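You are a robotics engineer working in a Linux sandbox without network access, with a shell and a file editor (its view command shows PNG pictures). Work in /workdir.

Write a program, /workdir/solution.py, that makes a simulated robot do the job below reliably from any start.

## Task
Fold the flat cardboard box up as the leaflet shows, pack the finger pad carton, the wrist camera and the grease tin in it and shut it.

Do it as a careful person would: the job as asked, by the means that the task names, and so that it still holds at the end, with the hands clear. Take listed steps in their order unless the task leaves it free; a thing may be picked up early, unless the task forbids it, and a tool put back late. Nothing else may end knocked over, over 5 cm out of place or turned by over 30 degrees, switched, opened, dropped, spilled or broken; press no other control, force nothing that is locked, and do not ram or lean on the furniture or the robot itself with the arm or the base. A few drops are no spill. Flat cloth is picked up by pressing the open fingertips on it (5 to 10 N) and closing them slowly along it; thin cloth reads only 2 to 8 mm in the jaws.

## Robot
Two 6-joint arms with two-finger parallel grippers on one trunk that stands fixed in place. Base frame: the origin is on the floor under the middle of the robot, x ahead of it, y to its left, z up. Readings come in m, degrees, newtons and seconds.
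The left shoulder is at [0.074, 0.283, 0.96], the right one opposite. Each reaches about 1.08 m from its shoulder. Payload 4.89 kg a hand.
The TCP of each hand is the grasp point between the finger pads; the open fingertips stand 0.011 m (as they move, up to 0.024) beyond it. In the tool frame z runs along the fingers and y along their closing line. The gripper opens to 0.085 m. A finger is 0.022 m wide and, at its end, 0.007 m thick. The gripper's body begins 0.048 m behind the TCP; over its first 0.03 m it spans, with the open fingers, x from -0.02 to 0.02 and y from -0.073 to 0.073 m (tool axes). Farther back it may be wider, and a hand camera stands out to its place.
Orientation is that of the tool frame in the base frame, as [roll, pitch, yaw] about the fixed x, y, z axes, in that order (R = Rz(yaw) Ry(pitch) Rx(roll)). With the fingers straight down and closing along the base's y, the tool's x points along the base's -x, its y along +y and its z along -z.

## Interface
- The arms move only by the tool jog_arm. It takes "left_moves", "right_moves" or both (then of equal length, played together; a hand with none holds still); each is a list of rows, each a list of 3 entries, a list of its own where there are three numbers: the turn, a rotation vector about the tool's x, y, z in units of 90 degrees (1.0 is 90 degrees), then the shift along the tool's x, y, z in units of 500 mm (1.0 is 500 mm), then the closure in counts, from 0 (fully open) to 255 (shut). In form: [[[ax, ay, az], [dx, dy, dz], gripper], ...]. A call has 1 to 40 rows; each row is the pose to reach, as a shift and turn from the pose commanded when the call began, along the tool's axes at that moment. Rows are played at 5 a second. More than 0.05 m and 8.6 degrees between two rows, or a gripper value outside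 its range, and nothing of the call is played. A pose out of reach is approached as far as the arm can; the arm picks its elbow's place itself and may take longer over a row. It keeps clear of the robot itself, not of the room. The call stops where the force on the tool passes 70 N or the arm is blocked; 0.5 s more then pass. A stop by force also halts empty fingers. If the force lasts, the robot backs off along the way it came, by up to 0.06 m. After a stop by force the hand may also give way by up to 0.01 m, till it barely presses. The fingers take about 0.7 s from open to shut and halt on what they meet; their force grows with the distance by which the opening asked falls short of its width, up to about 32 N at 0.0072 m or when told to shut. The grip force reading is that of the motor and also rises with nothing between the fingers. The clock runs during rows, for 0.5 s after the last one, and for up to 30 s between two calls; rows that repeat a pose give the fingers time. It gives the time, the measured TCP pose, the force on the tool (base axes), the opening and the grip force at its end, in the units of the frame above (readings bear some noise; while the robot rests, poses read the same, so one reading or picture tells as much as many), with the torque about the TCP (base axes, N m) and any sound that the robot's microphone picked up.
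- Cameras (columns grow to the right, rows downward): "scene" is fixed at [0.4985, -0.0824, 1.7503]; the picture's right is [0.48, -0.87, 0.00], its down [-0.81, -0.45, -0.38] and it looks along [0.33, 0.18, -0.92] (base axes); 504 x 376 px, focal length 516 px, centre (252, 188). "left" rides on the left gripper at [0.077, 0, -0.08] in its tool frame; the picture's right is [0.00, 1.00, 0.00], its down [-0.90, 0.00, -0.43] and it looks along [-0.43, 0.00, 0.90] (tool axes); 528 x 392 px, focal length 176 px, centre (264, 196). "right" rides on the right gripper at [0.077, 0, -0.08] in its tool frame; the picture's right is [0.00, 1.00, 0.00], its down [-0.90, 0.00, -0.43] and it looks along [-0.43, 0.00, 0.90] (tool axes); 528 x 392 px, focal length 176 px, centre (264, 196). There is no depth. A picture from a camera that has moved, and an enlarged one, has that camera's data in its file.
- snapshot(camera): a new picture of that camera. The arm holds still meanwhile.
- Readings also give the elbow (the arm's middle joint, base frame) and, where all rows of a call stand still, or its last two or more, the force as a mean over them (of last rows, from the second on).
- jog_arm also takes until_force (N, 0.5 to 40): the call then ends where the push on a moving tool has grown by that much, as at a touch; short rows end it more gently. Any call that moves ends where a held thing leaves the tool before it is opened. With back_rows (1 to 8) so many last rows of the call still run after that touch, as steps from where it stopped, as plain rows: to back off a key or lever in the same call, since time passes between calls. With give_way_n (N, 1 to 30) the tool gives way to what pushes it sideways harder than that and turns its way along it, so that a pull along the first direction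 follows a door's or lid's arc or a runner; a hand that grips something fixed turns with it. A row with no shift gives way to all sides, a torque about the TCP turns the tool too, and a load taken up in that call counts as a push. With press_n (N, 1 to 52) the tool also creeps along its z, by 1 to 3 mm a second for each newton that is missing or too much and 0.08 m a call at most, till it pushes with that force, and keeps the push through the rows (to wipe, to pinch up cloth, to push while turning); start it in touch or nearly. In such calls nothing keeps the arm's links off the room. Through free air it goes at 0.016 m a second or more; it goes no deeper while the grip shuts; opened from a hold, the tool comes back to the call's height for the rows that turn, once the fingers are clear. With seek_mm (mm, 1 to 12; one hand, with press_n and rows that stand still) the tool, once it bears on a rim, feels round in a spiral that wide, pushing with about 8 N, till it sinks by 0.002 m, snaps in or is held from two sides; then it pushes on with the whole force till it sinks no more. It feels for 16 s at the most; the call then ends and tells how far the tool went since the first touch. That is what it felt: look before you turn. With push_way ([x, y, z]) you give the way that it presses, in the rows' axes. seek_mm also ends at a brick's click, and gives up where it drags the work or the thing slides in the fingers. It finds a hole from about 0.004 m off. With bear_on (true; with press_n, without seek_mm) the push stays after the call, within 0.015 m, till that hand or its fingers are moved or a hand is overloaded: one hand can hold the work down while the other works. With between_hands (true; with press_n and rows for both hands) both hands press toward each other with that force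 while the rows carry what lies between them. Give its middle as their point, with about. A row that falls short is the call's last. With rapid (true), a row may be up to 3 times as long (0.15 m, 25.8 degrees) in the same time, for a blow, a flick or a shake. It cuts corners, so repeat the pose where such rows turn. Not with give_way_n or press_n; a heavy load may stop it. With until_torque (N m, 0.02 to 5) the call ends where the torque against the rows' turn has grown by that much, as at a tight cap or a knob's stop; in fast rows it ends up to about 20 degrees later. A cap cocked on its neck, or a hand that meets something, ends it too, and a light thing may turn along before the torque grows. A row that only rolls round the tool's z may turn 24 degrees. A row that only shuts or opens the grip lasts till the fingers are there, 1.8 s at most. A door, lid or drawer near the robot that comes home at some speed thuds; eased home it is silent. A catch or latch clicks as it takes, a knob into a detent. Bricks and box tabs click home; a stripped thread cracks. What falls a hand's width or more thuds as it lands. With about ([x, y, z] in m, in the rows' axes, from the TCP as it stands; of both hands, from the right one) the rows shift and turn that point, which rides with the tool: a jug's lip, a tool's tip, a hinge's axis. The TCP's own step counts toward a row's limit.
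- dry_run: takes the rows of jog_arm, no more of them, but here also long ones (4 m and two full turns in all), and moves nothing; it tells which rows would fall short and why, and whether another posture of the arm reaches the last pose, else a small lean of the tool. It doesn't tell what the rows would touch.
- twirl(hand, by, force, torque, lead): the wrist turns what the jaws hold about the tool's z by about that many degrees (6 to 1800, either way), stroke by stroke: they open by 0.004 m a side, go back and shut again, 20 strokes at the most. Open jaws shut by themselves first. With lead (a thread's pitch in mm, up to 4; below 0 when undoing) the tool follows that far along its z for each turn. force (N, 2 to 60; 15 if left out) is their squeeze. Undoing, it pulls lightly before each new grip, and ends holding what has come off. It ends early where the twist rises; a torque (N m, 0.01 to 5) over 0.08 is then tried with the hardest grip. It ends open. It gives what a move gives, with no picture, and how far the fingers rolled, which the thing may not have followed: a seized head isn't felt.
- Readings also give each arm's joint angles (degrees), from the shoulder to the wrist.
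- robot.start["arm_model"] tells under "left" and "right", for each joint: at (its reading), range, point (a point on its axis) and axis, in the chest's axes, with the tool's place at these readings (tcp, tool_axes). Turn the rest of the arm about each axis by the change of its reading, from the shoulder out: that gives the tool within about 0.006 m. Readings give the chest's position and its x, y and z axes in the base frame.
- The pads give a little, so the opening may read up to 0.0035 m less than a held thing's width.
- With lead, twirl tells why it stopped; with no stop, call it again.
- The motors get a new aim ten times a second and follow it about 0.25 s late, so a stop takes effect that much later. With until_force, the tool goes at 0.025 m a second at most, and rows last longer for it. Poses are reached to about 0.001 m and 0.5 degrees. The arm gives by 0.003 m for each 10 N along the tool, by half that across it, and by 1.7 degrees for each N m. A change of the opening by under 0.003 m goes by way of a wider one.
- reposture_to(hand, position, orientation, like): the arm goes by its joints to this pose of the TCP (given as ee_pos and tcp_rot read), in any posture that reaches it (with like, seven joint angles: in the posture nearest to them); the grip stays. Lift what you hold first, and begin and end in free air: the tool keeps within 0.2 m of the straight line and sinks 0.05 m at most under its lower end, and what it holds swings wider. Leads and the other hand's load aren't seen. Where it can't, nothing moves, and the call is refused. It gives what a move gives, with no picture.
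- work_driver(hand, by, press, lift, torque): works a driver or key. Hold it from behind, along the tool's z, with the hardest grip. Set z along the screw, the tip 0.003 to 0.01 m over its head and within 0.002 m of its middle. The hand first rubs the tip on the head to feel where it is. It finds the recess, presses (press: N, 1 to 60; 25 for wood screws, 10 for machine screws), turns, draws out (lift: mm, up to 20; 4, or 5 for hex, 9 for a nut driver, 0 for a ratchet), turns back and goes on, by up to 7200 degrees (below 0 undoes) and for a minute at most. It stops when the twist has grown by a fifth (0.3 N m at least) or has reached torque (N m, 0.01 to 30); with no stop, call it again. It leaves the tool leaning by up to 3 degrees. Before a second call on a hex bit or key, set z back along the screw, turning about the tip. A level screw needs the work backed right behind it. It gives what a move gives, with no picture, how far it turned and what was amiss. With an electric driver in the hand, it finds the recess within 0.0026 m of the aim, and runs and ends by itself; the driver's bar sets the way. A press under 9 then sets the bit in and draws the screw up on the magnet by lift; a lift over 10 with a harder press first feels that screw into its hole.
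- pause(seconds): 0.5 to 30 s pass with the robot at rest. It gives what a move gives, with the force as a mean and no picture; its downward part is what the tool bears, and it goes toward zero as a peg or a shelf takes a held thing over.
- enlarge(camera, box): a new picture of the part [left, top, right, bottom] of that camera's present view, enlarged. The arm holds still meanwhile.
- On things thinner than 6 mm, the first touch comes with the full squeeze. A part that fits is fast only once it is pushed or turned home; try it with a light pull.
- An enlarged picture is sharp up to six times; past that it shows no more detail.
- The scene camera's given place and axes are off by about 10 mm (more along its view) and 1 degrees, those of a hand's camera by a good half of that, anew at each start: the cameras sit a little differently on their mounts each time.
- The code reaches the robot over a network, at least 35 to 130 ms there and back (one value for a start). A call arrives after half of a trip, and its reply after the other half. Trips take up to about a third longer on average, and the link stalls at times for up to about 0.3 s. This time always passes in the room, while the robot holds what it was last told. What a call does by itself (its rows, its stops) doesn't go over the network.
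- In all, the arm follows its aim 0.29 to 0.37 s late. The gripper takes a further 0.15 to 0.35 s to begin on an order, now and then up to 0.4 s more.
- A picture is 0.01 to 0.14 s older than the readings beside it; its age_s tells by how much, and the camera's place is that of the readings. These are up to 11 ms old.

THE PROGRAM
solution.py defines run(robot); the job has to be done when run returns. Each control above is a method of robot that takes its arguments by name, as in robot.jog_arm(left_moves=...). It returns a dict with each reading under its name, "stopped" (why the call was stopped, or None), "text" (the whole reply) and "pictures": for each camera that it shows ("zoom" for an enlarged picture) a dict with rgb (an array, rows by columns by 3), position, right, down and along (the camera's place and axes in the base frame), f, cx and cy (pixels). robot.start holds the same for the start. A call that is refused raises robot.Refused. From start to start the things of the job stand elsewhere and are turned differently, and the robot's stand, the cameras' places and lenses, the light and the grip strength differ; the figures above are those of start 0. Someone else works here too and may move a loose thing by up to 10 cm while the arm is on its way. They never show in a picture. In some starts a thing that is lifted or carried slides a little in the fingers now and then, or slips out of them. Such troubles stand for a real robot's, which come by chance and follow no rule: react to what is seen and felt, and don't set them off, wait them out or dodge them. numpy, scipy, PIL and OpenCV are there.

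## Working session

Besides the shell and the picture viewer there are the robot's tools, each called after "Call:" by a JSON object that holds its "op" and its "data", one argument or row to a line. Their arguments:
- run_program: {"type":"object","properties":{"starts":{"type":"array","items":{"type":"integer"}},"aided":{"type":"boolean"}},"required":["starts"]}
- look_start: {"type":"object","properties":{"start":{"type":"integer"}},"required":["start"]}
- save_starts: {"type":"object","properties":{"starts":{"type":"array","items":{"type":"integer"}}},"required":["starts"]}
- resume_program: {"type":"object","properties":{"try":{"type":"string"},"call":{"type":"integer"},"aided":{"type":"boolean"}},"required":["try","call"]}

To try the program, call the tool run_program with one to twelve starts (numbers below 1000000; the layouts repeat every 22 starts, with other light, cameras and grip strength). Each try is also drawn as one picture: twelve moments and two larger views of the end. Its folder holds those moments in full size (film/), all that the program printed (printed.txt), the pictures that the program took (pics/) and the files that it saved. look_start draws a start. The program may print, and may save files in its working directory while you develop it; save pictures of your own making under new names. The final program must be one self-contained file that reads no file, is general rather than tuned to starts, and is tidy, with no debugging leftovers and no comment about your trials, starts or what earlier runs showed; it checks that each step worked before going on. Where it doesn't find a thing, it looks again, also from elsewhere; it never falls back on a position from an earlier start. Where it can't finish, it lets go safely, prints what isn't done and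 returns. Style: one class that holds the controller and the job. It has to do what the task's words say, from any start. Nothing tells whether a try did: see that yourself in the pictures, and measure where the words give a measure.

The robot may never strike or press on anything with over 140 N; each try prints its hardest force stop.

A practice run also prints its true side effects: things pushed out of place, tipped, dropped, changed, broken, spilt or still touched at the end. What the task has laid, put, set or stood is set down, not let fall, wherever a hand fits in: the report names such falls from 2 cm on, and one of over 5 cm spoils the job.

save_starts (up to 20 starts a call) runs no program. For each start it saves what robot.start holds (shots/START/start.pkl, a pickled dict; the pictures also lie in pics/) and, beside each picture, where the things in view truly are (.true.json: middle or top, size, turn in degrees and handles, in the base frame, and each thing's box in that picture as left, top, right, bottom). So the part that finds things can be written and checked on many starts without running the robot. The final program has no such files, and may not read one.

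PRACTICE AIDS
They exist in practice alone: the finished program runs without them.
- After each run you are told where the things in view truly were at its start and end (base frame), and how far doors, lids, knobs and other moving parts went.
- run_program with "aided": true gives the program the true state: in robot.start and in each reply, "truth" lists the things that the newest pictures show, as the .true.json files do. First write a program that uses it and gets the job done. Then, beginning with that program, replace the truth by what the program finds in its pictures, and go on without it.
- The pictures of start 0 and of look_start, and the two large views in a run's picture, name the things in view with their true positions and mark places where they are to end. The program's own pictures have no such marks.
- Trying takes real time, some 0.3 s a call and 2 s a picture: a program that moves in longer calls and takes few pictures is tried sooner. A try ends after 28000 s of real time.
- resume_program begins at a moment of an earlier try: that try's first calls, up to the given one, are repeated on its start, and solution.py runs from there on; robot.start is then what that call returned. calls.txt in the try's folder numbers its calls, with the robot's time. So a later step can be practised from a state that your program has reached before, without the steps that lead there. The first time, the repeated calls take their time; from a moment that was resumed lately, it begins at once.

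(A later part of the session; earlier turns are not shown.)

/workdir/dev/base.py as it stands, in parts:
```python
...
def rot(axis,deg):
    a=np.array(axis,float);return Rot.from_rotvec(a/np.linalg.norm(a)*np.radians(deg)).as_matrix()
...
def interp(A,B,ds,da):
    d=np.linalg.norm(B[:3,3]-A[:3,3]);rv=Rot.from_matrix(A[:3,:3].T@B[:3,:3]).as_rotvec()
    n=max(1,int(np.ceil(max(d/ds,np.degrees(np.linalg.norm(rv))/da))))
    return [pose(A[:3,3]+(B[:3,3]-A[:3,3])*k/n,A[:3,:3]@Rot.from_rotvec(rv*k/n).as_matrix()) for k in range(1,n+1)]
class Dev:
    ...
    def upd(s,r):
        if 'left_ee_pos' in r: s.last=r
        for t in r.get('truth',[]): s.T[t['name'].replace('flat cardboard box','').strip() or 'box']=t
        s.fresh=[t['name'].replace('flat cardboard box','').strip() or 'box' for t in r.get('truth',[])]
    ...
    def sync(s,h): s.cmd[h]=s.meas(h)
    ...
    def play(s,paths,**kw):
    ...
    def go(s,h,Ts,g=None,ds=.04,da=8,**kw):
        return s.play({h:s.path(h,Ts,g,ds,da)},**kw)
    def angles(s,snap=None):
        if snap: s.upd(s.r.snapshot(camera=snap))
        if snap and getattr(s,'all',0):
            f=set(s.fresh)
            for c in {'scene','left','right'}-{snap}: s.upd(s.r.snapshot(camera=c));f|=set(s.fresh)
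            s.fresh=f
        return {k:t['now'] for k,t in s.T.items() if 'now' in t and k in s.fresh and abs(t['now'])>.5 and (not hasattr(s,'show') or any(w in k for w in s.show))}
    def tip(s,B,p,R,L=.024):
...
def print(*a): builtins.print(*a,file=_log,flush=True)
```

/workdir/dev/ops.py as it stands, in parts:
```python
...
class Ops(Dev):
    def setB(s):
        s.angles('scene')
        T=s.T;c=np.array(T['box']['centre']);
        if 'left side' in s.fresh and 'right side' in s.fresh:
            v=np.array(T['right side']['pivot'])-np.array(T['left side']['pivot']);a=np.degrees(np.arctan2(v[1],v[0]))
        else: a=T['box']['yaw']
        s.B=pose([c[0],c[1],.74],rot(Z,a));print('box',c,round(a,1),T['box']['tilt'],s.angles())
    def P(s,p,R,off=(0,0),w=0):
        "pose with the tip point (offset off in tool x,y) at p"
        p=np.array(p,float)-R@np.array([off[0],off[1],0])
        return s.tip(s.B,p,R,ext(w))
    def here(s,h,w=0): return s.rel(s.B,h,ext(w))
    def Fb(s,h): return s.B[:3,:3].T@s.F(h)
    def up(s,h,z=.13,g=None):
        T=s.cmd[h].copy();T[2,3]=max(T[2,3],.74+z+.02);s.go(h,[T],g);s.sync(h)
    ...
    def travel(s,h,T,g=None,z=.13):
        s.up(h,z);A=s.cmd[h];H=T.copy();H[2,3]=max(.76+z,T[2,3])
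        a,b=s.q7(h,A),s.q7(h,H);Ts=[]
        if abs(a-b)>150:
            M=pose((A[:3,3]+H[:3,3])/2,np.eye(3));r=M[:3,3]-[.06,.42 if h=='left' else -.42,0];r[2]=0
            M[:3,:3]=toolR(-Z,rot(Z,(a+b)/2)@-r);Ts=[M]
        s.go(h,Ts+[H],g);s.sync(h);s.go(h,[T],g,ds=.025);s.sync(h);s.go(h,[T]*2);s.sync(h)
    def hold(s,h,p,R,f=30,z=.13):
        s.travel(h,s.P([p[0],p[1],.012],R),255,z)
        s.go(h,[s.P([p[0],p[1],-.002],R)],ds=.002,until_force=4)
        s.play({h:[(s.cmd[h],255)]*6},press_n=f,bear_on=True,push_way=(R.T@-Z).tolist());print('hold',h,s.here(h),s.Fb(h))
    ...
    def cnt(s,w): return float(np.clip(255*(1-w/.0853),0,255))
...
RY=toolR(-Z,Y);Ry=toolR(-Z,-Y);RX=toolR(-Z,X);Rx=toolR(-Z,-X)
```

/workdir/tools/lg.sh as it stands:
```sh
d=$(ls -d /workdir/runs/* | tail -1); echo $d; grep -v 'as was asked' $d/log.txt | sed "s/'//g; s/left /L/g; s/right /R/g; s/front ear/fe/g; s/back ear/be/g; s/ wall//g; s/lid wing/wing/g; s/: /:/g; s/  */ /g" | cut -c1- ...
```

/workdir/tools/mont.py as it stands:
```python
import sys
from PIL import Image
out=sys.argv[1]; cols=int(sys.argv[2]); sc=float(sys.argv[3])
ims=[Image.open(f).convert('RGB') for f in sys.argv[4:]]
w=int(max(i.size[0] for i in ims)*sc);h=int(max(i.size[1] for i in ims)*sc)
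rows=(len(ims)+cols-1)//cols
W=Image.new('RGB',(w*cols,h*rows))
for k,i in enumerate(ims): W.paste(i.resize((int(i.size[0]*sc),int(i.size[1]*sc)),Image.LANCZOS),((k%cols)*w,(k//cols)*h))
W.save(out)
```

Call:
{"op": "resume_program", "data": {
  "try": "021_start17",
  "call": 392,
  "aided": true
}}

```text
start 17: the program ran to its end; ended at 567 s after 69 calls; force stops 0; side effects: none; picture: runs/022_start17/film.png
truly, at the start (base frame, m): flat cardboard box middle [0.655, 0.044, 0.741], turned 50.0 degrees; finger pad carton middle [0.868, -0.116, 0.75], turned -63.0 degrees; flat cardboard box inside top [0.654, 0.045, 0.743], turned 50.0 degrees; wrist camera middle [0.845, -0.232, 0.749], turned -42.0 degrees; grease tin middle [0.924, 0.017, 0.749], turned 163.0 degrees; flat cardboard box right back ear middle [0.645, 0.207, 0.741], turned to 0.0 degrees (shut 90.0, open 0.0); flat cardboard box right lid wing middle [0.552, 0.271, 0.741], turned to 0.0 degrees (shut 90.0, open 0.0); flat cardboard box right side middle [0.731, 0.135, 0.741], turned to 0.0 degrees (shut 90.0, open 0.0); box leaflet middle [0.965, 0.3, 0.873], turned -55.0 degrees; flat cardboard box back wall middle [0.568, 0.117, 0.741], turned to -0.0 degrees (shut 90.0, open 0.0); flat cardboard box left front ear middle [0.665, -0.118, 0.741], turned to -0.0 degrees (shut 90.0, open 0.0); flat cardboard box lid middle [0.485, 0.187, 0.741], turned to 0.0 degrees (shut 90.0, open 0.0); flat cardboard box left side middle [0.579, -0.046, 0.741], turned to -0.0 degrees (shut 90.0, open 0.0); flat cardboard box lid flap middle [0.406, 0.253, 0.741], turned to 0.0 degrees (shut 90.0, open 0.0); flat cardboard box left back ear middle [0.493, 0.026, 0.741],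 turned to 0.0 degrees (shut 90.0, open 0.0); flat cardboard box right front ear middle [0.817, 0.062, 0.741], turned to -0.0 degrees (shut 90.0, open 0.0)
truly, at the end (base frame, m): flat cardboard box middle [0.67, 0.045, 0.741], turned 49.0 degrees; flat cardboard box inside top [0.668, 0.046, 0.743], turned 49.0 degrees; grease tin middle [0.924, 0.017, 0.749], turned 163.0 degrees; flat cardboard box wall top middle [0.732, -0.01, 0.794], turned to 92.8 degrees (shut 90.0, open 0.0); flat cardboard box inner wall middle [0.729, -0.008, 0.768], turned to 86.4 degrees (shut 90.0, open 0.0); flat cardboard box front wall middle [0.735, -0.013, 0.768], turned to 89.5 degrees (shut 90.0, open 0.0); flat cardboard box left side middle [0.609, -0.024, 0.768], turned to 89.5 degrees (shut 90.0, open 0.0); flat cardboard box right side middle [0.73, 0.114, 0.768], turned to 89.5 degrees (shut 90.0, open 0.0); flat cardboard box left back ear middle [0.563, 0.056, 0.768], turned to 81.3 degrees (shut 90.0, open 0.0); flat cardboard box right back ear middle [0.646, 0.15, 0.768], turned to 82.4 degrees (shut 90.0, open 0.0); flat cardboard box back wall middle [0.585, 0.12, 0.742], turned to 0.1 degrees (shut 90.0, open 0.0); flat cardboard box lid flap middle [0.435, 0.252, 0.769], turned to 59.2 degrees (shut 90.0, open 0.0); flat cardboard box left lid wing middle [0.444, 0.127, 0.767], turned to 88.6 degrees (shut 90.0, open 0.0); flat cardboard box right lid wing middle [0.56, 0.258, 0.767], turned to 89.3 degrees (shut 90.0, open 0.0); flat cardboard box lid middle [0.504, 0.191, 0.746], turned to 2.9 degrees (shut 90.0, open 0.0); box leaflet middle [0.965, 0.3, 0.873], turned -55.0 degrees
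truly, parts that move: flat cardboard box right back ear turns from 90 (shut) to 0 (open) degrees: 0 at the start, 0 to 82.5 on the way, 82.4 at the end; flat cardboard box right lid wing turns from 90 (shut) to 0 (open) degrees: 0 at the start, 0 to 169 on the way, 89.3 at the end; flat cardboard box right side turns from 90 (shut) to 0 (open) degrees: 0 at the start, 0 to 89.8 on the way, 89.5 at the end; flat cardboard box back wall turns from 90 (shut) to 0 (open) degrees: -0 at the start, -0.2 to 16.1 on the way, 0.1 at the end; flat cardboard box left front ear turns from 90 (shut) to 0 (open) degrees: -0 at the start, -0 to -0 on the way, -0 at the end; flat cardboard box lid turns from 90 (shut) to 0 (open) degrees: 0 at the start, 0 to 20.8 on the way, 2.9 at the end; flat cardboard box left side turns from 90 (shut) to 0 (open) degrees: -0 at the start, -0 to 89.8 on the way, 89.5 at the end; flat cardboard box lid flap turns from 90 (shut) to 0 (open) degrees: 0 at the start, 0 to 115.1 on the way, 59.2 at the end
```

```bash
cd /workdir && sh tools/lg.sh
```

```text
/workdir/runs/022_start17
box [0.668 0.044 0.742] 49.0 0 {Lwing:88.7, Rwing:89.3, lid flap:23.3}
hold R[0.0006 0.2202 0.0059] [-11.2659 4.1193 40.1 ]
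 sweep [0.0292 0.2998 0.034 ] [-1.1937 3.2023 1. ] {Lwing:88.7, Rwing:89.3, lid flap:115.1}
 rest {Lwing:88.7, Rwing:89.3, lid flap:59.1}
box [0.669 0.044 0.742] 49.0 0 {Lwing:88.6, Rwing:89.3, lid flap:59.1}
hold R[ 0.0001 -0.03 0.006 ] [-8.5657 4.214 30.6 ]
pre [-0.0008 0.3165 0.031 ] [-0.5313 1.5257 -0.5 ] {Lwing:88.6, Rwing:89.3, lid flap:88.5}
15 [-0.0009 0.3006 0.0854] [ 0.5974 1.4468 -0.2 ] {lid:8.9, Lwing:88.6, Rwing:89.3, lid flap:87.2, back:8.1}
35 [-0.0007 0.2565 0.1481] [0.3645 2.1719 0.4 ] {lid:20.8, Lwing:88.6, Rwing:89.3, lid flap:88.4, back:16.1}
60 [-0.0012 0.1766 0.1984] [ 0.3443 -1.1582 -1. ] {lid:2.7, Lwing:88.6, Rwing:89.3, lid flap:59.2}
85 [-0.0015 0.0857 0.2099] [-0.2461 -0.479 0. ] {lid:2.7, Lwing:88.6, Rwing:89.3, lid flap:59.2}
100 [-0.0011 0.032 0.1982] [-0.3936 0.4528 0.2 ] {lid:2.7, Lwing:88.6, Rwing:89.3, lid flap:59.2}
{lid:2.7, Lwing:88.6, Rwing:89.3, lid flap:59.2}
box [0.67 0.045 0.741] 48.5 0 {lid:2.9, Lwing:88.6, Rwing:89.3, lid flap:59.2}
461 566.5 s snapshot
```

```bash
cd /workdir && cat > dev/e11.py <<'E'
def run(robot):
    d=Ops(robot);d.grip={'left':255,'right':255};d.all=1;d.show=('lid','back');d.setB();s=d
    d.hold('right',[0,-.04],rot(X,25)@Ry,30)
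    O=np.array([0,.0865,.0015]);h='left'
    R0=RX
    def at(e,lean,Rr,w=.003):
        H=O+rot(X,e)@np.array([0,Rr,0]);R=rot(X,lean)@R0
        return d.P(H-R[:,2]*.016,R,(0,0),w)
    d.travel(h,d.P([0,.318,.022],R0,(0,0),.05),d.cnt(.05))
    d.play({h:[(d.P([0,.318-.0155*k/6,.02],R0,(0,0),.05-.047*k/6),d.cnt(.05-.05*k/6)) for k in range(1,7)]+[(at(.5,0,.216),255)]*4})
    print('grasp',d.last['left_opening'],d.here(h),d.Fb(h),d.angles(h))
    f=lambda e:at(e,np.interp(e,[0,30,100],[0,10,30]),np.interp(e,[0,20,100],[.216,.213,.212]))
    for lo,hi in((1,15),(15,35),(35,60),(60,85),(85,102)):
        d.go(h,[f(e) for e in np.linspace(lo,hi,8)]);print(hi,d.here(h),d.Fb(h),d.angles(h))
    d.go(h,[f(e) for e in np.linspace(102,55,12)]);print(d.Fb(h),d.angles(h))
    d.go(h,[d.cmd[h]],d.cnt(.05));print(d.angles(h))
    T=d.cmd[h].copy();T[:3,3]-=T[:3,2]*.06;d.go(h,[T])
    d.up('right');d.setB()
E
cat dev/base.py dev/ops.py dev/e11.py > solution.py
```

```text
(no output)
```

Call:
{"op": "resume_program", "data": {
  "try": "022_start17",
  "call": 461,
  "aided": true
}}

```text
start 17: the program ran to its end; ended at 608 s after 50 calls; force stops 0; side effects: none; picture: runs/023_start17/film.png
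truly, at the start (base frame, m): flat cardboard box middle [0.655, 0.044, 0.741], turned 50.0 degrees; finger pad carton middle [0.868, -0.116, 0.75], turned -63.0 degrees; flat cardboard box inside top [0.654, 0.045, 0.743], turned 50.0 degrees; wrist camera middle [0.845, -0.232, 0.749], turned -42.0 degrees; grease tin middle [0.924, 0.017, 0.749], turned 163.0 degrees; flat cardboard box right back ear middle [0.645, 0.207, 0.741], turned to 0.0 degrees (shut 90.0, open 0.0); flat cardboard box right lid wing middle [0.552, 0.271, 0.741], turned to 0.0 degrees (shut 90.0, open 0.0); flat cardboard box right side middle [0.731, 0.135, 0.741], turned to 0.0 degrees (shut 90.0, open 0.0); box leaflet middle [0.965, 0.3, 0.873], turned -55.0 degrees; flat cardboard box back wall middle [0.568, 0.117, 0.741], turned to -0.0 degrees (shut 90.0, open 0.0); flat cardboard box left front ear middle [0.665, -0.118, 0.741], turned to -0.0 degrees (shut 90.0, open 0.0); flat cardboard box lid middle [0.485, 0.187, 0.741], turned to 0.0 degrees (shut 90.0, open 0.0); flat cardboard box left side middle [0.579, -0.046, 0.741], turned to -0.0 degrees (shut 90.0, open 0.0); flat cardboard box lid flap middle [0.406, 0.253, 0.741], turned to 0.0 degrees (shut 90.0, open 0.0); flat cardboard box left back ear middle [0.493, 0.026, 0.741], turned to 0.0 degrees (shut 90.0, open 0.0); flat cardboard box right front ear middle [0.817, 0.062, 0.741], turned to -0.0 degrees (shut 90.0, open 0.0)
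truly, at the end (base frame, m): flat cardboard box middle [0.671, 0.045, 0.741], turned 49.0 degrees; flat cardboard box inside top [0.67, 0.046, 0.743], turned 49.0 degrees; grease tin middle [0.924, 0.017, 0.749], turned 163.0 degrees; flat cardboard box wall top middle [0.734, -0.01, 0.795], turned to 88.9 degrees (shut 90.0, open 0.0); flat cardboard box inner wall middle [0.731, -0.007, 0.769], turned to 90.3 degrees (shut 90.0, open 0.0); flat cardboard box front wall middle [0.736, -0.012, 0.768], turned to 89.5 degrees (shut 90.0, open 0.0); flat cardboard box lid flap middle [0.477, 0.216, 0.895], turned to 49.2 degrees (shut 90.0, open 0.0); flat cardboard box right side middle [0.732, 0.114, 0.768], turned to 89.1 degrees (shut 90.0, open 0.0); flat cardboard box left side middle [0.61, -0.024, 0.768], turned to 89.1 degrees (shut 90.0, open 0.0); flat cardboard box right back ear middle [0.648, 0.149, 0.768], turned to 84.2 degrees (shut 90.0, open 0.0); flat cardboard box left back ear middle [0.565, 0.055, 0.768], turned to 84.2 degrees (shut 90.0, open 0.0); flat cardboard box lid middle [0.525, 0.174, 0.822], turned to 6.2 degrees (shut 90.0, open 0.0); flat cardboard box right lid wing middle [0.591, 0.232, 0.84], turned to 89.2 degrees (shut 90.0, open 0.0); flat cardboard box left lid wing middle [0.475, 0.101, 0.84], turned to 88.6 degrees (shut 90.0, open 0.0); flat cardboard box back wall middle [0.589, 0.117, 0.756], turned to 32.9 degrees (shut 90.0, open 0.0); box leaflet middle [0.965, 0.3, 0.873], turned -55.0 degrees
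truly, parts that move: flat cardboard box right back ear turns from 90 (shut) to 0 (open) degrees: 0 at the start, 0 to 90 on the way, 84.2 at the end; flat cardboard box right lid wing turns from 90 (shut) to 0 (open) degrees: 0 at the start, 0 to 89.3 on the way, 89.2 at the end; flat cardboard box right side turns from 90 (shut) to 0 (open) degrees: 0 at the start, 0 to 89.6 on the way, 89.1 at the end; flat cardboard box back wall turns from 90 (shut) to 0 (open) degrees: -0 at the start, -0.1 to 90.5 on the way, 32.9 at the end; flat cardboard box left front ear turns from 90 (shut) to 0 (open) degrees: -0 at the start, -0 to -0 on the way, -0 at the end; flat cardboard box lid turns from 90 (shut) to 0 (open) degrees: 0 at the start, 0 to 20.8 on the way, 6.2 at the end; flat cardboard box left side turns from 90 (shut) to 0 (open) degrees: -0 at the start, -0 to 89.5 on the way, 89.1 at the end; flat cardboard box lid flap turns from 90 (shut) to 0 (open) degrees: 0 at the start, 0 to 115.1 on the way, 49.2 at the end
```

```bash
cd /workdir && sh tools/lg.sh
```

```text
/workdir/runs/023_start17
box [0.67 0.045 0.741] 48.5 0 {Lbe:81.3, Rbe:82.4, lid flap:59.2, Lwing:88.6, Rwing:89.3, lid:2.9}
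hold R[ 0. -0.0399 0.0069] [-8.4225 4.7023 30.8 ]
grasp 0.0027 [0.0006 0.3025 0.0201] [-0.3047 0.7982 0.8 ] {Lbe:81.3, Rbe:82.4, lid flap:88.2, Lwing:88.6, Rwing:89.3, lid:1.4}
15 [0.0008 0.292 0.0739] [0.8409 3.2776 0.4 ] {Lbe:81.3, Rbe:82.3, back:5.7, lid flap:76.0, Lwing:88.6, Rwing:89.3, lid:13.2}
35 [0.0007 0.2578 0.139 ] [ 0.8743 -1.8962 -1.9 ] {Lbe:81.5, Rbe:82.3, back:20.3, lid flap:60.7, Lwing:88.6, Rwing:89.3, lid:19.8}
60 [0.0007 0.1876 0.2017] [ 2.1397 -0.912 -2.7 ] {Lbe:86.2, Rbe:86.2, back:48.3, lid flap:43.8, Lwing:88.6, Rwing:89.3, lid:16.0}
85 [0.0009 0.0992 0.2285] [ 0.5772 1.3103 -2.1 ] {Lbe:88.4, back:74.1, lid flap:27.1, Lwing:88.6, Rwing:89.3, lid:14.4}
102 [0.0008 0.0352 0.224 ] [ 0.8595 1.2928 -3. ] {Lbe:90.0, Rbe:90.0, back:90.5, lid flap:14.5, Lwing:88.6, Rwing:89.3, lid:15.0}
[ 2.8268 1.0291 -1.1 ] {Lbe:86.3, Rbe:86.3, back:48.1, lid flap:49.0, Lwing:88.6, Rwing:89.2, lid:9.8}
{Lbe:85.5, Rbe:85.5, back:41.7, lid flap:49.2, Lwing:88.6, Rwing:89.2, lid:7.6}
box [0.671 0.045 0.741] 48.5 0 {Lbe:84.2, Rbe:84.2, back:32.9, lid flap:49.2, Lwing:88.6, Rwing:89.2, lid:6.2}
511 607.7 s snapshot
```

```bash
cd /workdir
cat > dev/e12.py <<'E'
def run(robot):
    d=Ops(robot);d.grip={'left':d.cnt(.05),'right':255};d.all=1;d.show=('lid','back');d.setB();s=d;h='left'
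    RR=rot(X,30)@Ry
    d.travel('right',d.P([0,-.083,.075],RR),255,.09)
    d.go('right',[d.P([0,-.083,.05],RR)],ds=.002,until_force=4)
    d.play({'right':[(d.cmd['right'],255)]*5},press_n=10,bear_on=True,push_way=(RR.T@-Z).tolist());print('hold',d.here('right'),d.Fb('right'))
    R0=RX;sg=np.sign(R0[:,1]@Y)
    def f(y,z,lean,w): return (d.P([0,y,z],rot(X,-lean)@R0,(0,-sg*(w/2+.007)),w),d.cnt(w))
    def arc(th,r): return .0865-r*np.cos(np.radians(th))+.0015*np.sin(np.radians(th)),.0547+r*np.sin(np.radians(th))+.0015*np.cos(np.radians(th))
    d.go(h,[f(.3,.22,5,0)[0],f(.3,.095,5,0)[0]],255);d.sync(h)
    for a in ((.25,.1,8,0),(.2,.11,14,0),(.15,.12,20,0),(.1,.127,25,0)):
        d.go(h,[f(*a)[0]],ds=.01);print(a,d.Fb(h),d.angles(h))
    d.play({h:[f(.1,.127,25,w) for w in np.linspace(0,.085,12)]});print('open',d.Fb(h),d.angles(h))
    g=lambda th:f(*arc(th,np.interp(th,[26,90],[.081,.073])),np.interp(th,[12,26,90],[26,38,25]),.085)
    for lo,hi in((98,70),(70,52),(52,38),(38,26)):
        if hi==26: d.go('right',[d.P([0,-.14,.09],RR)])
        d.play({h:[g(t) for t in np.linspace(lo,hi,10)]});print(hi,d.here(h,.085),d.Fb(h),d.angles(h))
    RR=rot(X,15)@Ry
    def fl(th,rel,dd=.03):
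        t=np.radians(th);H=np.array([0,.0865-.1628*np.cos(t),.0547+.1628*np.sin(t)]);a=np.radians(th-rel)
        u=np.array([0,-np.cos(a),np.sin(a)]);n=np.array([0,np.sin(a),np.cos(a)])
        return (d.P(H+u*dd+n*.0015,RR,(-.011,0)),255)
    d.go('right',[d.P([0,-.14,.135],RR),fl(26,35)[0]],ds=.01)
    for lo,hi in((35,70),(70,106)):
        d.play({'right':[fl(26,r) for r in np.linspace(lo,hi,10)]});print('flap',hi,d.Fb('right'),d.Fb(h),d.angles('right'))
    d.play({'right':[fl(t,np.interp(t,[13,26],[103,106]),.028) for t in np.linspace(26,13,10)],h:[g(t) for t in np.linspace(26,13,10)]});print('in',d.Fb('right'),d.Fb(h),d.angles('right'))
    d.go('right',[d.P([0,-.11,.07],RR),d.P([0,-.11,.11],RR),d.P([0,-.06,.11],RR)],ds=.01);print('free',d.Fb(h),d.angles('right'))
    d.go('right',[d.P([0,-.066,.05],RR)],ds=.003,until_force=15);print('press',d.here('right'),d.Fb('right'),d.angles('right'))
    d.up('left',.15);d.up('right',.15);d.upd(robot.pause(seconds=5))
    d.travel('right',d.P([-.15,-.2,.15],Ry));d.travel('left',d.P([.0,.3,.15],RY))
    d.setB()
E
cat dev/base.py dev/ops.py dev/e12.py > solution.py
```

```text
(no output)
```

Call:
{"op": "resume_program", "data": {
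  "try": "023_start17",
  "call": 511,
  "aided": true
}}

```text
start 17: the program ran to its end; ended at 685 s after 82 calls; force stops 0; side effects: none; picture: runs/024_start17/film.png
truly, at the start (base frame, m): flat cardboard box middle [0.655, 0.044, 0.741], turned 50.0 degrees; finger pad carton middle [0.868, -0.116, 0.75], turned -63.0 degrees; flat cardboard box inside top [0.654, 0.045, 0.743], turned 50.0 degrees; wrist camera middle [0.845, -0.232, 0.749], turned -42.0 degrees; grease tin middle [0.924, 0.017, 0.749], turned 163.0 degrees; flat cardboard box right back ear middle [0.645, 0.207, 0.741], turned to 0.0 degrees (shut 90.0, open 0.0); flat cardboard box right lid wing middle [0.552, 0.271, 0.741], turned to 0.0 degrees (shut 90.0, open 0.0); flat cardboard box right side middle [0.731, 0.135, 0.741], turned to 0.0 degrees (shut 90.0, open 0.0); box leaflet middle [0.965, 0.3, 0.873], turned -55.0 degrees; flat cardboard box back wall middle [0.568, 0.117, 0.741], turned to -0.0 degrees (shut 90.0, open 0.0); flat cardboard box left front ear middle [0.665, -0.118, 0.741], turned to -0.0 degrees (shut 90.0, open 0.0); flat cardboard box lid middle [0.485, 0.187, 0.741], turned to 0.0 degrees (shut 90.0, open 0.0); flat cardboard box left side middle [0.579, -0.046, 0.741], turned to -0.0 degrees (shut 90.0, open 0.0); flat cardboard box lid flap middle [0.406, 0.253, 0.741], turned to 0.0 degrees (shut 90.0, open 0.0); flat cardboard box left back ear middle [0.493, 0.026, 0.741], turned to 0.0 degrees (shut 90.0, open 0.0); flat cardboard box right front ear middle [0.817, 0.062, 0.741], turned to -0.0 degrees (shut 90.0, open 0.0)
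truly, at the end (base frame, m): flat cardboard box middle [0.778, -0.051, 0.741], turned 49.0 degrees; finger pad carton middle [0.882, -0.127, 0.75], turned -58.0 degrees; flat cardboard box inside top [0.776, -0.05, 0.743], turned 49.0 degrees; wrist camera middle [0.845, -0.232, 0.749], turned -42.0 degrees; grease tin middle [0.924, 0.017, 0.749], turned 163.0 degrees; flat cardboard box left side middle [0.717, -0.12, 0.768], turned to 89.1 degrees (shut 90.0, open 0.0); flat cardboard box wall top middle [0.84, -0.107, 0.795], turned to 88.2 degrees (shut 90.0, open 0.0); flat cardboard box inner wall middle [0.837, -0.104, 0.769], turned to 91.0 degrees (shut 90.0, open 0.0); flat cardboard box front wall middle [0.843, -0.109, 0.768], turned to 89.5 degrees (shut 90.0, open 0.0); flat cardboard box lid flap middle [0.608, 0.099, 0.911], turned to 49.0 degrees (shut 90.0, open 0.0); flat cardboard box left back ear middle [0.67, -0.04, 0.768], turned to 81.7 degrees (shut 90.0, open 0.0); flat cardboard box left lid wing middle [0.592, -0.005, 0.838], turned to 86.7 degrees (shut 90.0, open 0.0); flat cardboard box lid middle [0.639, 0.071, 0.823], turned to 38.5 degrees (shut 90.0, open 0.0); flat cardboard box back wall middle [0.693, 0.023, 0.749], turned to 16.3 degrees (shut 90.0, open 0.0); flat cardboard box right side middle [0.838, 0.018, 0.768], turned to 89.1 degrees (shut 90.0, open 0.0); tennis ball middle [0.975, -0.257, 0.777], turned -22.0 degrees
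truly, parts that move: flat cardboard box right back ear turns from 90 (shut) to 0 (open) degrees: 0 at the start, 0 to 116.6 on the way, 82.7 at the end; flat cardboard box right lid wing turns from 90 (shut) to 0 (open) degrees: 0 at the start, 0 to 89.3 on the way, 87.5 at the end; flat cardboard box right side turns from 90 (shut) to 0 (open) degrees: 0 at the start, 0 to 89.5 on the way, 89.1 at the end; flat cardboard box back wall turns from 90 (shut) to 0 (open) degrees: -0 at the start, -0 to 90.5 on the way, 16.3 at the end; flat cardboard box left front ear turns from 90 (shut) to 0 (open) degrees: -0 at the start, -0 to -0 on the way, -0 at the end; flat cardboard box lid turns from 90 (shut) to 0 (open) degrees: 0 at the start, 0 to 84 on the way, 38.5 at the end; flat cardboard box left side turns from 90 (shut) to 0 (open) degrees: -0 at the start, -0 to 89.5 on the way, 89.1 at the end; flat cardboard box lid flap turns from 90 (shut) to 0 (open) degrees: 0 at the start, 0 to 97 on the way, 49 at the end
```

```bash
cd /workdir && sh tools/lg.sh
```

```text
/workdir/runs/024_start17
box [0.671 0.045 0.741] 48.5 0 {lid flap:49.2, Rbe:84.2, Lbe:84.2, lid:6.2, Rwing:89.2, Lwing:88.6, back:32.9}
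hold [ 0.0001 -0.0832 0.057 ] [0.6483 0.1723 9.9 ]
(0.25, 0.1, 8, 0) [-0.3206 6.2544 7.8 ] {lid flap:97.0, Rbe:82.7, Lbe:82.2, lid:25.0, Rwing:89.2, Lwing:88.6, back:23.8}
(0.2, 0.11, 14, 0) [1.2917 1.4077 4. ] {lid flap:70.3, lid:68.9, Rwing:89.2, Lwing:88.6, back:0.7}
(0.15, 0.12, 20, 0) [0.5334 0.6045 2.4 ] {lid flap:53.3, lid:84.0, Rwing:89.2, Lwing:88.6, back:2.9}
(0.1, 0.127, 25, 0) [0.2998 0.2648 0.2 ] {lid flap:49.7, Rbe:83.0, Lbe:82.7, lid:81.2, Rwing:89.2, Lwing:88.6, back:27.3}
open [-0.331 0.3748 0.3 ] {lid flap:49.4, Rbe:85.9, Lbe:85.9, lid:61.4, Rwing:89.2, Lwing:88.6, back:44.6}
70 [0.0004 0.1058 0.1058] [1.0871 4.9627 5.7 ] {lid flap:49.4, Rbe:93.4, Lbe:93.4, lid:63.5, Rwing:89.2, Lwing:88.6, back:55.6}
52 [0.0004 0.0841 0.1054] [-1.4465 17.8013 28.5 ] {lid flap:49.4, Rbe:104.6, Lbe:104.6, lid:62.5, Rwing:88.3, Lwing:87.8, back:58.6}
38 [0.0009 0.0699 0.0996] [ 0.9049 26.0154 45.4 ] {lid flap:49.4, Rbe:116.6, Lbe:115.8, lid:61.0, Rwing:87.6, Lwing:86.8, back:61.8}
26 [-0. 0.0532 0.0619] [-0.2648 0.2998 -0.4 ] {Rbe:83.7, Lbe:83.7, lid:48.5, Rwing:87.5, Lwing:86.7, back:29.9}
flap 70 [ 0.3222 -0.5159 0.6 ] [-0.3884 0.5909 -0.3 ] {lid flap:49.2, Rbe:83.6, Lbe:83.5, lid:47.5, Rwing:87.5, Lwing:86.7, back:29.4}
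flap 106 [-0.3135 0.6571 0.5 ] [-0.1986 0.2249 0.3 ] {lid flap:49.2, Rbe:83.6, Lbe:83.5, lid:47.4, Rwing:87.5, Lwing:86.7, back:29.3}
in [ 0.4059 -0.3086 -0.8 ] [-0.11 -0.6308 -0.3 ] {lid flap:49.2, Rbe:83.6, Lbe:83.6, lid:52.4, Rwing:87.5, Lwing:86.7, back:29.7}
free [-0.0624 1.2791 -0.3 ] {lid flap:49.2, Rbe:83.7, Lbe:83.6, lid:51.8, Rwing:87.5, Lwing:86.7, back:29.9}
press [-0.0015 -0.0651 0.0426] [-0.2823 0.0175 -0.3 ] {lid flap:49.2, Rbe:83.7, Lbe:83.7, lid:50.9, Rwing:87.5, Lwing:86.7, back:30.3}
box [ 0.778 -0.051 0.741] 48.5 0 {lid flap:49.0, Rbe:82.7, Lbe:81.7, lid:38.5, Rwing:87.5, Lwing:86.7, back:16.3}
593 684.7 s snapshot
```

```bash
cd /workdir && cat > dev/e12.py <<'E'
def run(robot):
    d=Ops(robot);d.grip={'left':d.cnt(.05),'right':255};d.all=1;d.show=('lid','back');d.setB();s=d;h='left'
    RR=rot(X,30)@Ry
    d.travel('right',d.P([0,-.083,.075],RR),255,.09)
    d.go('right',[d.P([0,-.083,.05],RR)],ds=.002,until_force=4)
    d.play({'right':[(d.cmd['right'],255)]*5},press_n=10,bear_on=True,push_way=(RR.T@-Z).tolist());print('hold',d.here('right'),d.Fb('right'))
    def f(y,z,lean): return (d.P([0,y,z],rot(X,-lean)@RY,(-.011,0)),255)
    def arc(th,r): return .0865-r*np.cos(np.radians(th))+.0015*np.sin(np.radians(th)),.0547+r*np.sin(np.radians(th))+.0015*np.cos(np.radians(th))
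    d.go(h,[f(.3,.22,5)[0],f(.3,.07,5)[0]],255);d.sync(h)
    def p(e):
        t=np.radians(e);ov=np.interp(e,[25,60,90],[.04,.04,.04]);lean=np.interp(e,[25,60],[5,25]);l=np.radians(lean)
        return f(.0865+.214*np.cos(t)-ov*np.sin(l)*np.interp(e,[65,95],[1,0]),.214*np.sin(t)-ov*np.cos(l),lean)
    for lo,hi in((25,45),(45,65),(65,85),(85,95)):
        d.play({h:[p(e) for e in np.linspace(lo,hi,8)]});print(hi,d.here(h),d.Fb(h),d.angles(h))
    d.go(h,[f(*arc(80,.036),25)[0]],ds=.01);print('slid',d.Fb(h),d.angles(h))
    g=lambda th:f(*arc(th,np.interp(th,[26,80],[.046,.036])),np.interp(th,[12,40],[5,25]))
    for lo,hi in((80,65),(65,52),(52,38),(38,26)):
        if hi==26: d.go('right',[d.P([0,-.14,.09],RR)])
        d.play({h:[g(t) for t in np.linspace(lo,hi,8)]});print(hi,d.here(h),d.Fb(h),d.angles(h))
    RR=rot(X,15)@Ry
    def fl(th,rel,dd=.03):
        t=np.radians(th);H=np.array([0,.0865-.1628*np.cos(t),.0547+.1628*np.sin(t)]);a=np.radians(th-rel)
        u=np.array([0,-np.cos(a),np.sin(a)]);n=np.array([0,np.sin(a),np.cos(a)])
        return (d.P(H+u*dd+n*.0015,RR,(-.011,0)),255)
    d.go('right',[d.P([0,-.14,.135],RR),fl(26,35)[0]],ds=.01)
    for lo,hi in((35,70),(70,106)):
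        d.play({'right':[fl(26,r) for r in np.linspace(lo,hi,10)]});print('flap',hi,d.Fb('right'),d.Fb(h),d.angles('right'))
    d.play({'right':[fl(t,np.interp(t,[13,26],[103,106]),.028) for t in np.linspace(26,13,10)],h:[g(t) for t in np.linspace(26,13,10)]});print('in',d.Fb('right'),d.Fb(h),d.angles('right'))
    d.go('right',[d.P([0,-.11,.07],RR),d.P([0,-.11,.11],RR),d.P([0,-.06,.11],RR)],ds=.01);print('free',d.Fb(h),d.angles('right'))
    d.go('right',[d.P([0,-.066,.05],RR)],ds=.003,until_force=15);print('press',d.here('right'),d.Fb('right'),d.angles('right'))
    d.up('left',.15);d.up('right',.15);d.upd(robot.pause(seconds=5))
    d.travel('right',d.P([-.15,-.2,.15],Ry));d.travel('left',d.P([.0,.3,.15],RY))
    d.setB()
E
cat dev/base.py dev/ops.py dev/e12.py > solution.py
```

```text
(no output)
```

Call:
{"op": "resume_program", "data": {
  "try": "023_start17",
  "call": 511,
  "aided": true
}}

```text
start 17: the program ran to its end; ended at 686 s after 82 calls; force stops 0; side effects: none; picture: runs/025_start17/film.png
truly, at the start (base frame, m): flat cardboard box middle [0.655, 0.044, 0.741], turned 50.0 degrees; finger pad carton middle [0.868, -0.116, 0.75], turned -63.0 degrees; flat cardboard box inside top [0.654, 0.045, 0.743], turned 50.0 degrees; wrist camera middle [0.845, -0.232, 0.749], turned -42.0 degrees; grease tin middle [0.924, 0.017, 0.749], turned 163.0 degrees; flat cardboard box right back ear middle [0.645, 0.207, 0.741], turned to 0.0 degrees (shut 90.0, open 0.0); flat cardboard box right lid wing middle [0.552, 0.271, 0.741], turned to 0.0 degrees (shut 90.0, open 0.0); flat cardboard box right side middle [0.731, 0.135, 0.741], turned to 0.0 degrees (shut 90.0, open 0.0); box leaflet middle [0.965, 0.3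, 0.873], turned -55.0 degrees; flat cardboard box back wall middle [0.568, 0.117, 0.741], turned to -0.0 degrees (shut 90.0, open 0.0); flat cardboard box left front ear middle [0.665, -0.118, 0.741], turned to -0.0 degrees (shut 90.0, open 0.0); flat cardboard box lid middle [0.485, 0.187, 0.741], turned to 0.0 degrees (shut 90.0, open 0.0); flat cardboard box left side middle [0.579, -0.046, 0.741], turned to -0.0 degrees (shut 90.0, open 0.0); flat cardboard box lid flap middle [0.406, 0.253, 0.741], turned to 0.0 degrees (shut 90.0, open 0.0); flat cardboard box left back ear middle [0.493, 0.026, 0.741], turned to 0.0 degrees (shut 90.0, open 0.0); flat cardboard box right front ear middle [0.817, 0.062, 0.741], turned to -0.0 degrees (shut 90.0, open 0.0)
truly, at the end (base frame, m): flat cardboard box middle [0.673, 0.044, 0.741], turned 48.0 degrees; finger pad carton middle [0.868, -0.116, 0.75], turned -63.0 degrees; flat cardboard box inside top [0.672, 0.046, 0.743], turned 48.0 degrees; wrist camera middle [0.845, -0.232, 0.749], turned -42.0 degrees; grease tin middle [0.924, 0.017, 0.749], turned 163.0 degrees; flat cardboard box lid middle [0.588, 0.12, 0.863], turned to 45.7 degrees (shut 90.0, open 0.0); flat cardboard box lid flap middle [0.61, 0.1, 0.948], turned to 75.1 degrees (shut 90.0, open 0.0); flat cardboard box wall top middle [0.735, -0.011, 0.795], turned to 88.8 degrees (shut 90.0, open 0.0); flat cardboard box left lid wing middle [0.546, 0.041, 0.865], turned to 88.5 degrees (shut 90.0, open 0.0); flat cardboard box right lid wing middle [0.662, 0.171, 0.865], turned to 88.6 degrees (shut 90.0, open 0.0); flat cardboard box front wall middle [0.738, -0.013, 0.768], turned to 89.5 degrees (shut 90.0, open 0.0); flat cardboard box inner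 wall middle [0.733, -0.009, 0.769], turned to 90.5 degrees (shut 90.0, open 0.0); flat cardboard box back wall middle [0.595, 0.113, 0.762], turned to 49.6 degrees (shut 90.0, open 0.0); flat cardboard box left side middle [0.612, -0.024, 0.768], turned to 89.1 degrees (shut 90.0, open 0.0); flat cardboard box right back ear middle [0.651, 0.148, 0.768], turned to 86.4 degrees (shut 90.0, open 0.0); tennis ball middle [0.975, -0.257, 0.777], turned -22.0 degrees
truly, parts that move: flat cardboard box right back ear turns from 90 (shut) to 0 (open) degrees: 0 at the start, 0 to 90.1 on the way, 86.4 at the end; flat cardboard box right lid wing turns from 90 (shut) to 0 (open) degrees: 0 at the start, 0 to 89.2 on the way, 88.6 at the end; flat cardboard box right side turns from 90 (shut) to 0 (open) degrees: 0 at the start, 0 to 89.2 on the way, 89.1 at the end; flat cardboard box back wall turns from 90 (shut) to 0 (open) degrees: -0 at the start, -0 to 90.5 on the way, 49.6 at the end; flat cardboard box left front ear turns from 90 (shut) to 0 (open) degrees: -0 at the start, -0 to -0 on the way, -0 at the end; flat cardboard box lid turns from 90 (shut) to 0 (open) degrees: 0 at the start, 0 to 81.3 on the way, 45.7 at the end; flat cardboard box left side turns from 90 (shut) to 0 (open) degrees: -0 at the start, -0 to 89.2 on the way, 89.1 at the end; flat cardboard box lid flap turns from 90 (shut) to 0 (open) degrees: 0 at the start, 0 to 138.7 on the way, 75.1 at the end
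```

```bash
cd /workdir && sh tools/lg.sh
```

```text
/workdir/runs/025_start17
box [0.671 0.045 0.741] 48.5 0 {lid flap:49.2, Rbe:84.2, Lbe:84.2, lid:6.2, Rwing:89.2, Lwing:88.6, back:32.9}
hold [ 0.0007 -0.0841 0.0566] [-0.5646 0.035 8.6 ]
45 [-0.0008 0.2369 0.1103] [ 0.6308 -0.11 0.5 ] {lid flap:49.6, Rbe:85.5, Lbe:85.5, lid:7.0, Rwing:89.2, Lwing:88.6, back:41.3}
65 [-0.0005 0.1701 0.1529] [ 0.1636 -0.7895 0. ] {lid flap:49.4, Lbe:87.3, lid:9.9, Rwing:89.2, Lwing:88.6, back:58.5}
85 [-0.0011 0.1097 0.1737] [ 1.098 0.5695 -0.4 ] {lid flap:49.4, Lbe:88.7, lid:12.6, Rwing:89.2, Lwing:88.6, back:77.4}
95 [-0.0009 0.0781 0.1726] [-0.1636 0.7895 0.4 ] {lid flap:49.4, Rbe:89.4, Lbe:89.4, lid:14.4, Rwing:89.2, Lwing:88.6, back:86.4}
slid [0.9169 1.0767 1.1 ] {lid flap:49.1, Rbe:89.5, Lbe:89.5, lid:13.7, Rwing:89.2, Lwing:88.6, back:88.7}
65 [-0.0013 0.0821 0.0871] [0.2938 3.595 0.2 ] {lid flap:49.1, Rbe:90.1, Lbe:90.1, lid:21.7, Rwing:89.2, Lwing:88.6, back:90.5}
52 [-0.001 0.0733 0.0846] [-0.1959 3.6962 1.2 ] {lid flap:49.1, Rbe:90.1, Lbe:90.1, lid:35.0, Rwing:89.2, Lwing:88.6, back:90.5}
38 [-0.0014 0.0623 0.0805] [0.3999 3.0216 0.9 ] {lid flap:49.1, Rbe:90.0, Lbe:90.0, lid:48.9, Rwing:89.2, Lwing:88.6, back:90.5}
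26 [-0.0013 0.0561 0.0754] [-0.0974 0.7145 2.1 ] {lid flap:49.0, Rbe:90.0, Lbe:90.0, lid:55.3, Rwing:89.2, Lwing:88.6, back:90.5}
flap 70 [-0.6034 -1.7337 0.6 ] [-0.0274 1.8437 4.7 ] {lid flap:84.3, Rbe:90.0, Lbe:90.0, lid:54.1, Rwing:89.2, Lwing:88.6, back:90.4}
flap 106 [-0.6647 -2.7218 -0.5 ] [-0.3934 1.6539 4. ] {lid flap:106.9, Rbe:89.9, Lbe:89.9, lid:53.8, Rwing:89.2, Lwing:88.6, back:90.4}
in [-1.063 -0.0049 5.2 ] [1.3043 2.753 9.8 ] {lid flap:108.6, lid:65.0, Rwing:89.2, Lwing:88.6, back:90.5}
free [-0.7823 12.5175 19.7 ] {lid flap:138.7, Rbe:89.5, Lbe:89.5, lid:58.2, Rwing:89.2, Lwing:88.6, back:88.4}
press [ 0.0002 -0.0672 0.0616] [-0.1723 0.6483 0.7 ] {lid flap:126.5, lid:81.3, Rwing:88.6, Lwing:88.5, back:86.4}
box [0.673 0.044 0.741] 48.3 0 {lid flap:75.1, Rbe:86.4, lid:45.7, Rwing:88.6, Lwing:88.5, back:49.6}
593 685.7 s snapshot
```

```bash
cd /workdir && ls runs/025_start17/pics/ | grep png | tr '\n' ' '; python - <<'E'
import json
print(json.dumps(json.load(open('shots/17/pics/000_scene.true.json'))['things'][:7])[:2500])
E
```

```text
569_left.png 570_scene.png 571_left.png 572_right.png 581_left.png 582_right.png 583_scene.png 585_left.png 586_right.png 587_scene.png 589_left.png 590_right.png 591_scene.png 593_left.png 594_right.png 595_scene.png 597_left.png 598_right.png 599_scene.png 601_left.png 602_right.png 603_scene.png 605_left.png 606_right.png 607_scene.png 609_left.png 610_right.png 611_scene.png 614_left.png 615_right.png 616_scene.png 619_right.png 620_left.png 621_scene.png 623_right.png 624_left.png 625_scene.png 627_right.png 628_left.png 629_scene.png 631_right.png 632_left.png 633_scene.png 635_right.png 636_left.png 637_scene.png 649_scene.png 650_left.png 651_right.png [{"name": "flat cardboard box", "centre": [0.655, 0.044, 0.741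], "size": [0.183, 0.173, 0.003], "yaw": 50.0, "tilt": 0, "foot_top_z": [0.74, 0.743], "box": [197, 165, 304, 270]}, {"name": "finger pad carton", "centre": [0.868, -0.116, 0.75], "size": [0.07, 0.044, 0.02], "yaw": -63.0, "tilt": 0, "foot_top_z": [0.74, 0.76], "box": [317, 134, 351, 159]}, {"name": "flat cardboard box inside", "top": [0.654, 0.045, 0.743], "size": [0.156, 0.136], "yaw": 50.0}, {"name": "wrist camera", "centre": [0.845, -0.232, 0.749], "size": [0.052, 0.03, 0.019], "yaw": -42.0, "tilt": 0, "foot_top_z": [0.74, 0.759], "box": [368, 154, 393, 176]}, {"name": "grease tin", "centre": [0.924, 0.017, 0.749], "size": [0.046, 0.046, 0.019], "yaw": 163.0, "tilt": 0, "foot_top_z": [0.74, 0.759], "box": [276, 105, 295, 125]}, {"name": "flat cardboard box right back ear", "centre": [0.645, 0.207, 0.741], "handles": [[0.624, 0.218, 0.741]], "moves": "turns", "axis": [0.64, 0.77, 0.0], "pivot": [0.667, 0.189, 0.741], "now": 0.0, "shut_open": [90.0, 0.0], "box": [167, 190, 197, 220]}, {"name": "flat cardboard box right lid wing", "centre": [0.552, 0.271, 0.741], "handles": [[0.553, 0.292, 0.741]], "moves": "turns", "axis": [0.77, -0.64, 0.0], "pivot": [0.541, 0.253, 0.741], "now": 0.0, "shut_open": [90.0, 0.0], "box": [118, 219, 176, 262]}]
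```

```bash
cd /workdir && P=runs/025_start17/pics; python tools/mont.py /tmp/a.png 3 0.9 $P/609_left.png $P/610_right.png $P/614_left.png $P/615_right.png $P/619_right.png $P/623_right.png $P/627_right.png $P/631_right.png $P/635_right.png
```

```text
(no output)
```

View /tmp/a.png

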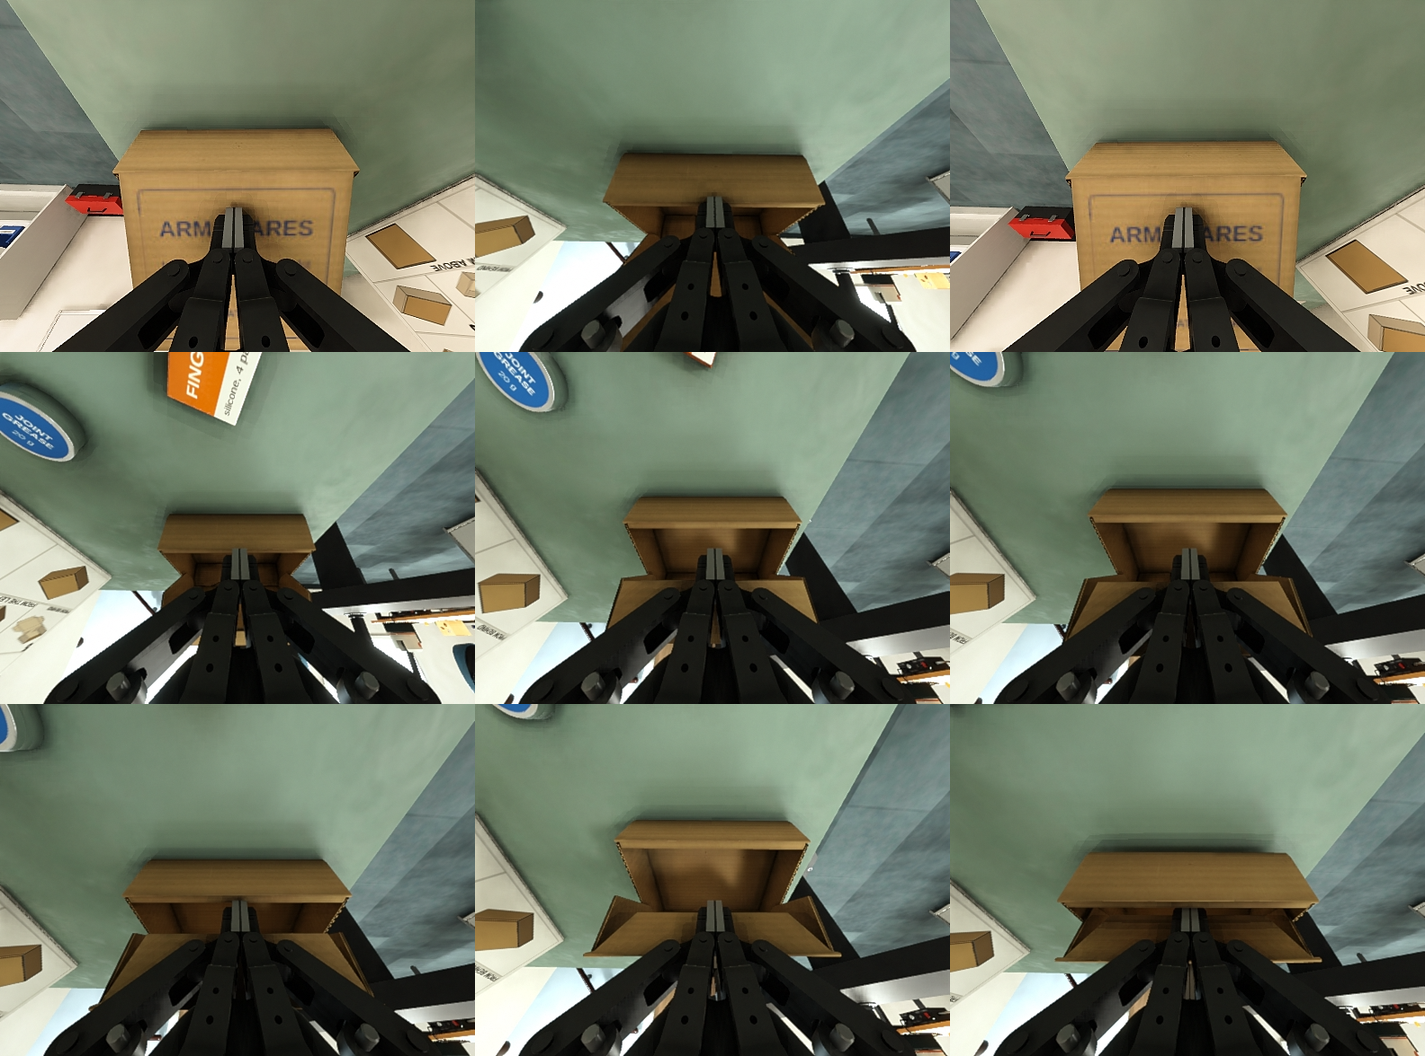

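```bash
cd /workdir && python - <<'E'
s=open('dev/base.py').read()
s=s.replace("        return {k:t['now']","        if hasattr(s,'B') and 'box' in s.fresh: ex={'at':tuple(np.round((s.B[:3,:3].T@(np.array(s.T['box']['centre'])-s.B[:3,3]))*1000,1).tolist()),'tilt':s.T['box']['tilt']}\n        else: ex={}\n        return ex|{k:t['now']")
open('dev/base.py','w').write(s)
s=open('dev/e12.py').read()
s=s.replace("d.show=('lid','back')","d.show=('lid','back w')")
s=s.replace("arc(80,.036)","arc(80,.048)").replace("np.interp(th,[26,80],[.046,.036])","np.interp(th,[36,50,80],[.054,.056,.048])")
s=s.replace("RR=rot(X,30)@Ry","RR=rot(X,35)@Ry").replace("(52,38),(38,26)","(52,36),(36,26)")
s=s.replace("if hi==26: d.go('right',[d.P([0,-.14,.09],RR)])","if hi==26: d.go('right',[d.P([0,-.14,.09],RR)]);print('let go',d.Fb(h),d.angles(h))")
open('dev/e12.py','w').write(s)
E
cat dev/base.py dev/ops.py dev/e12.py > solution.py
```

```text
(no output)
```

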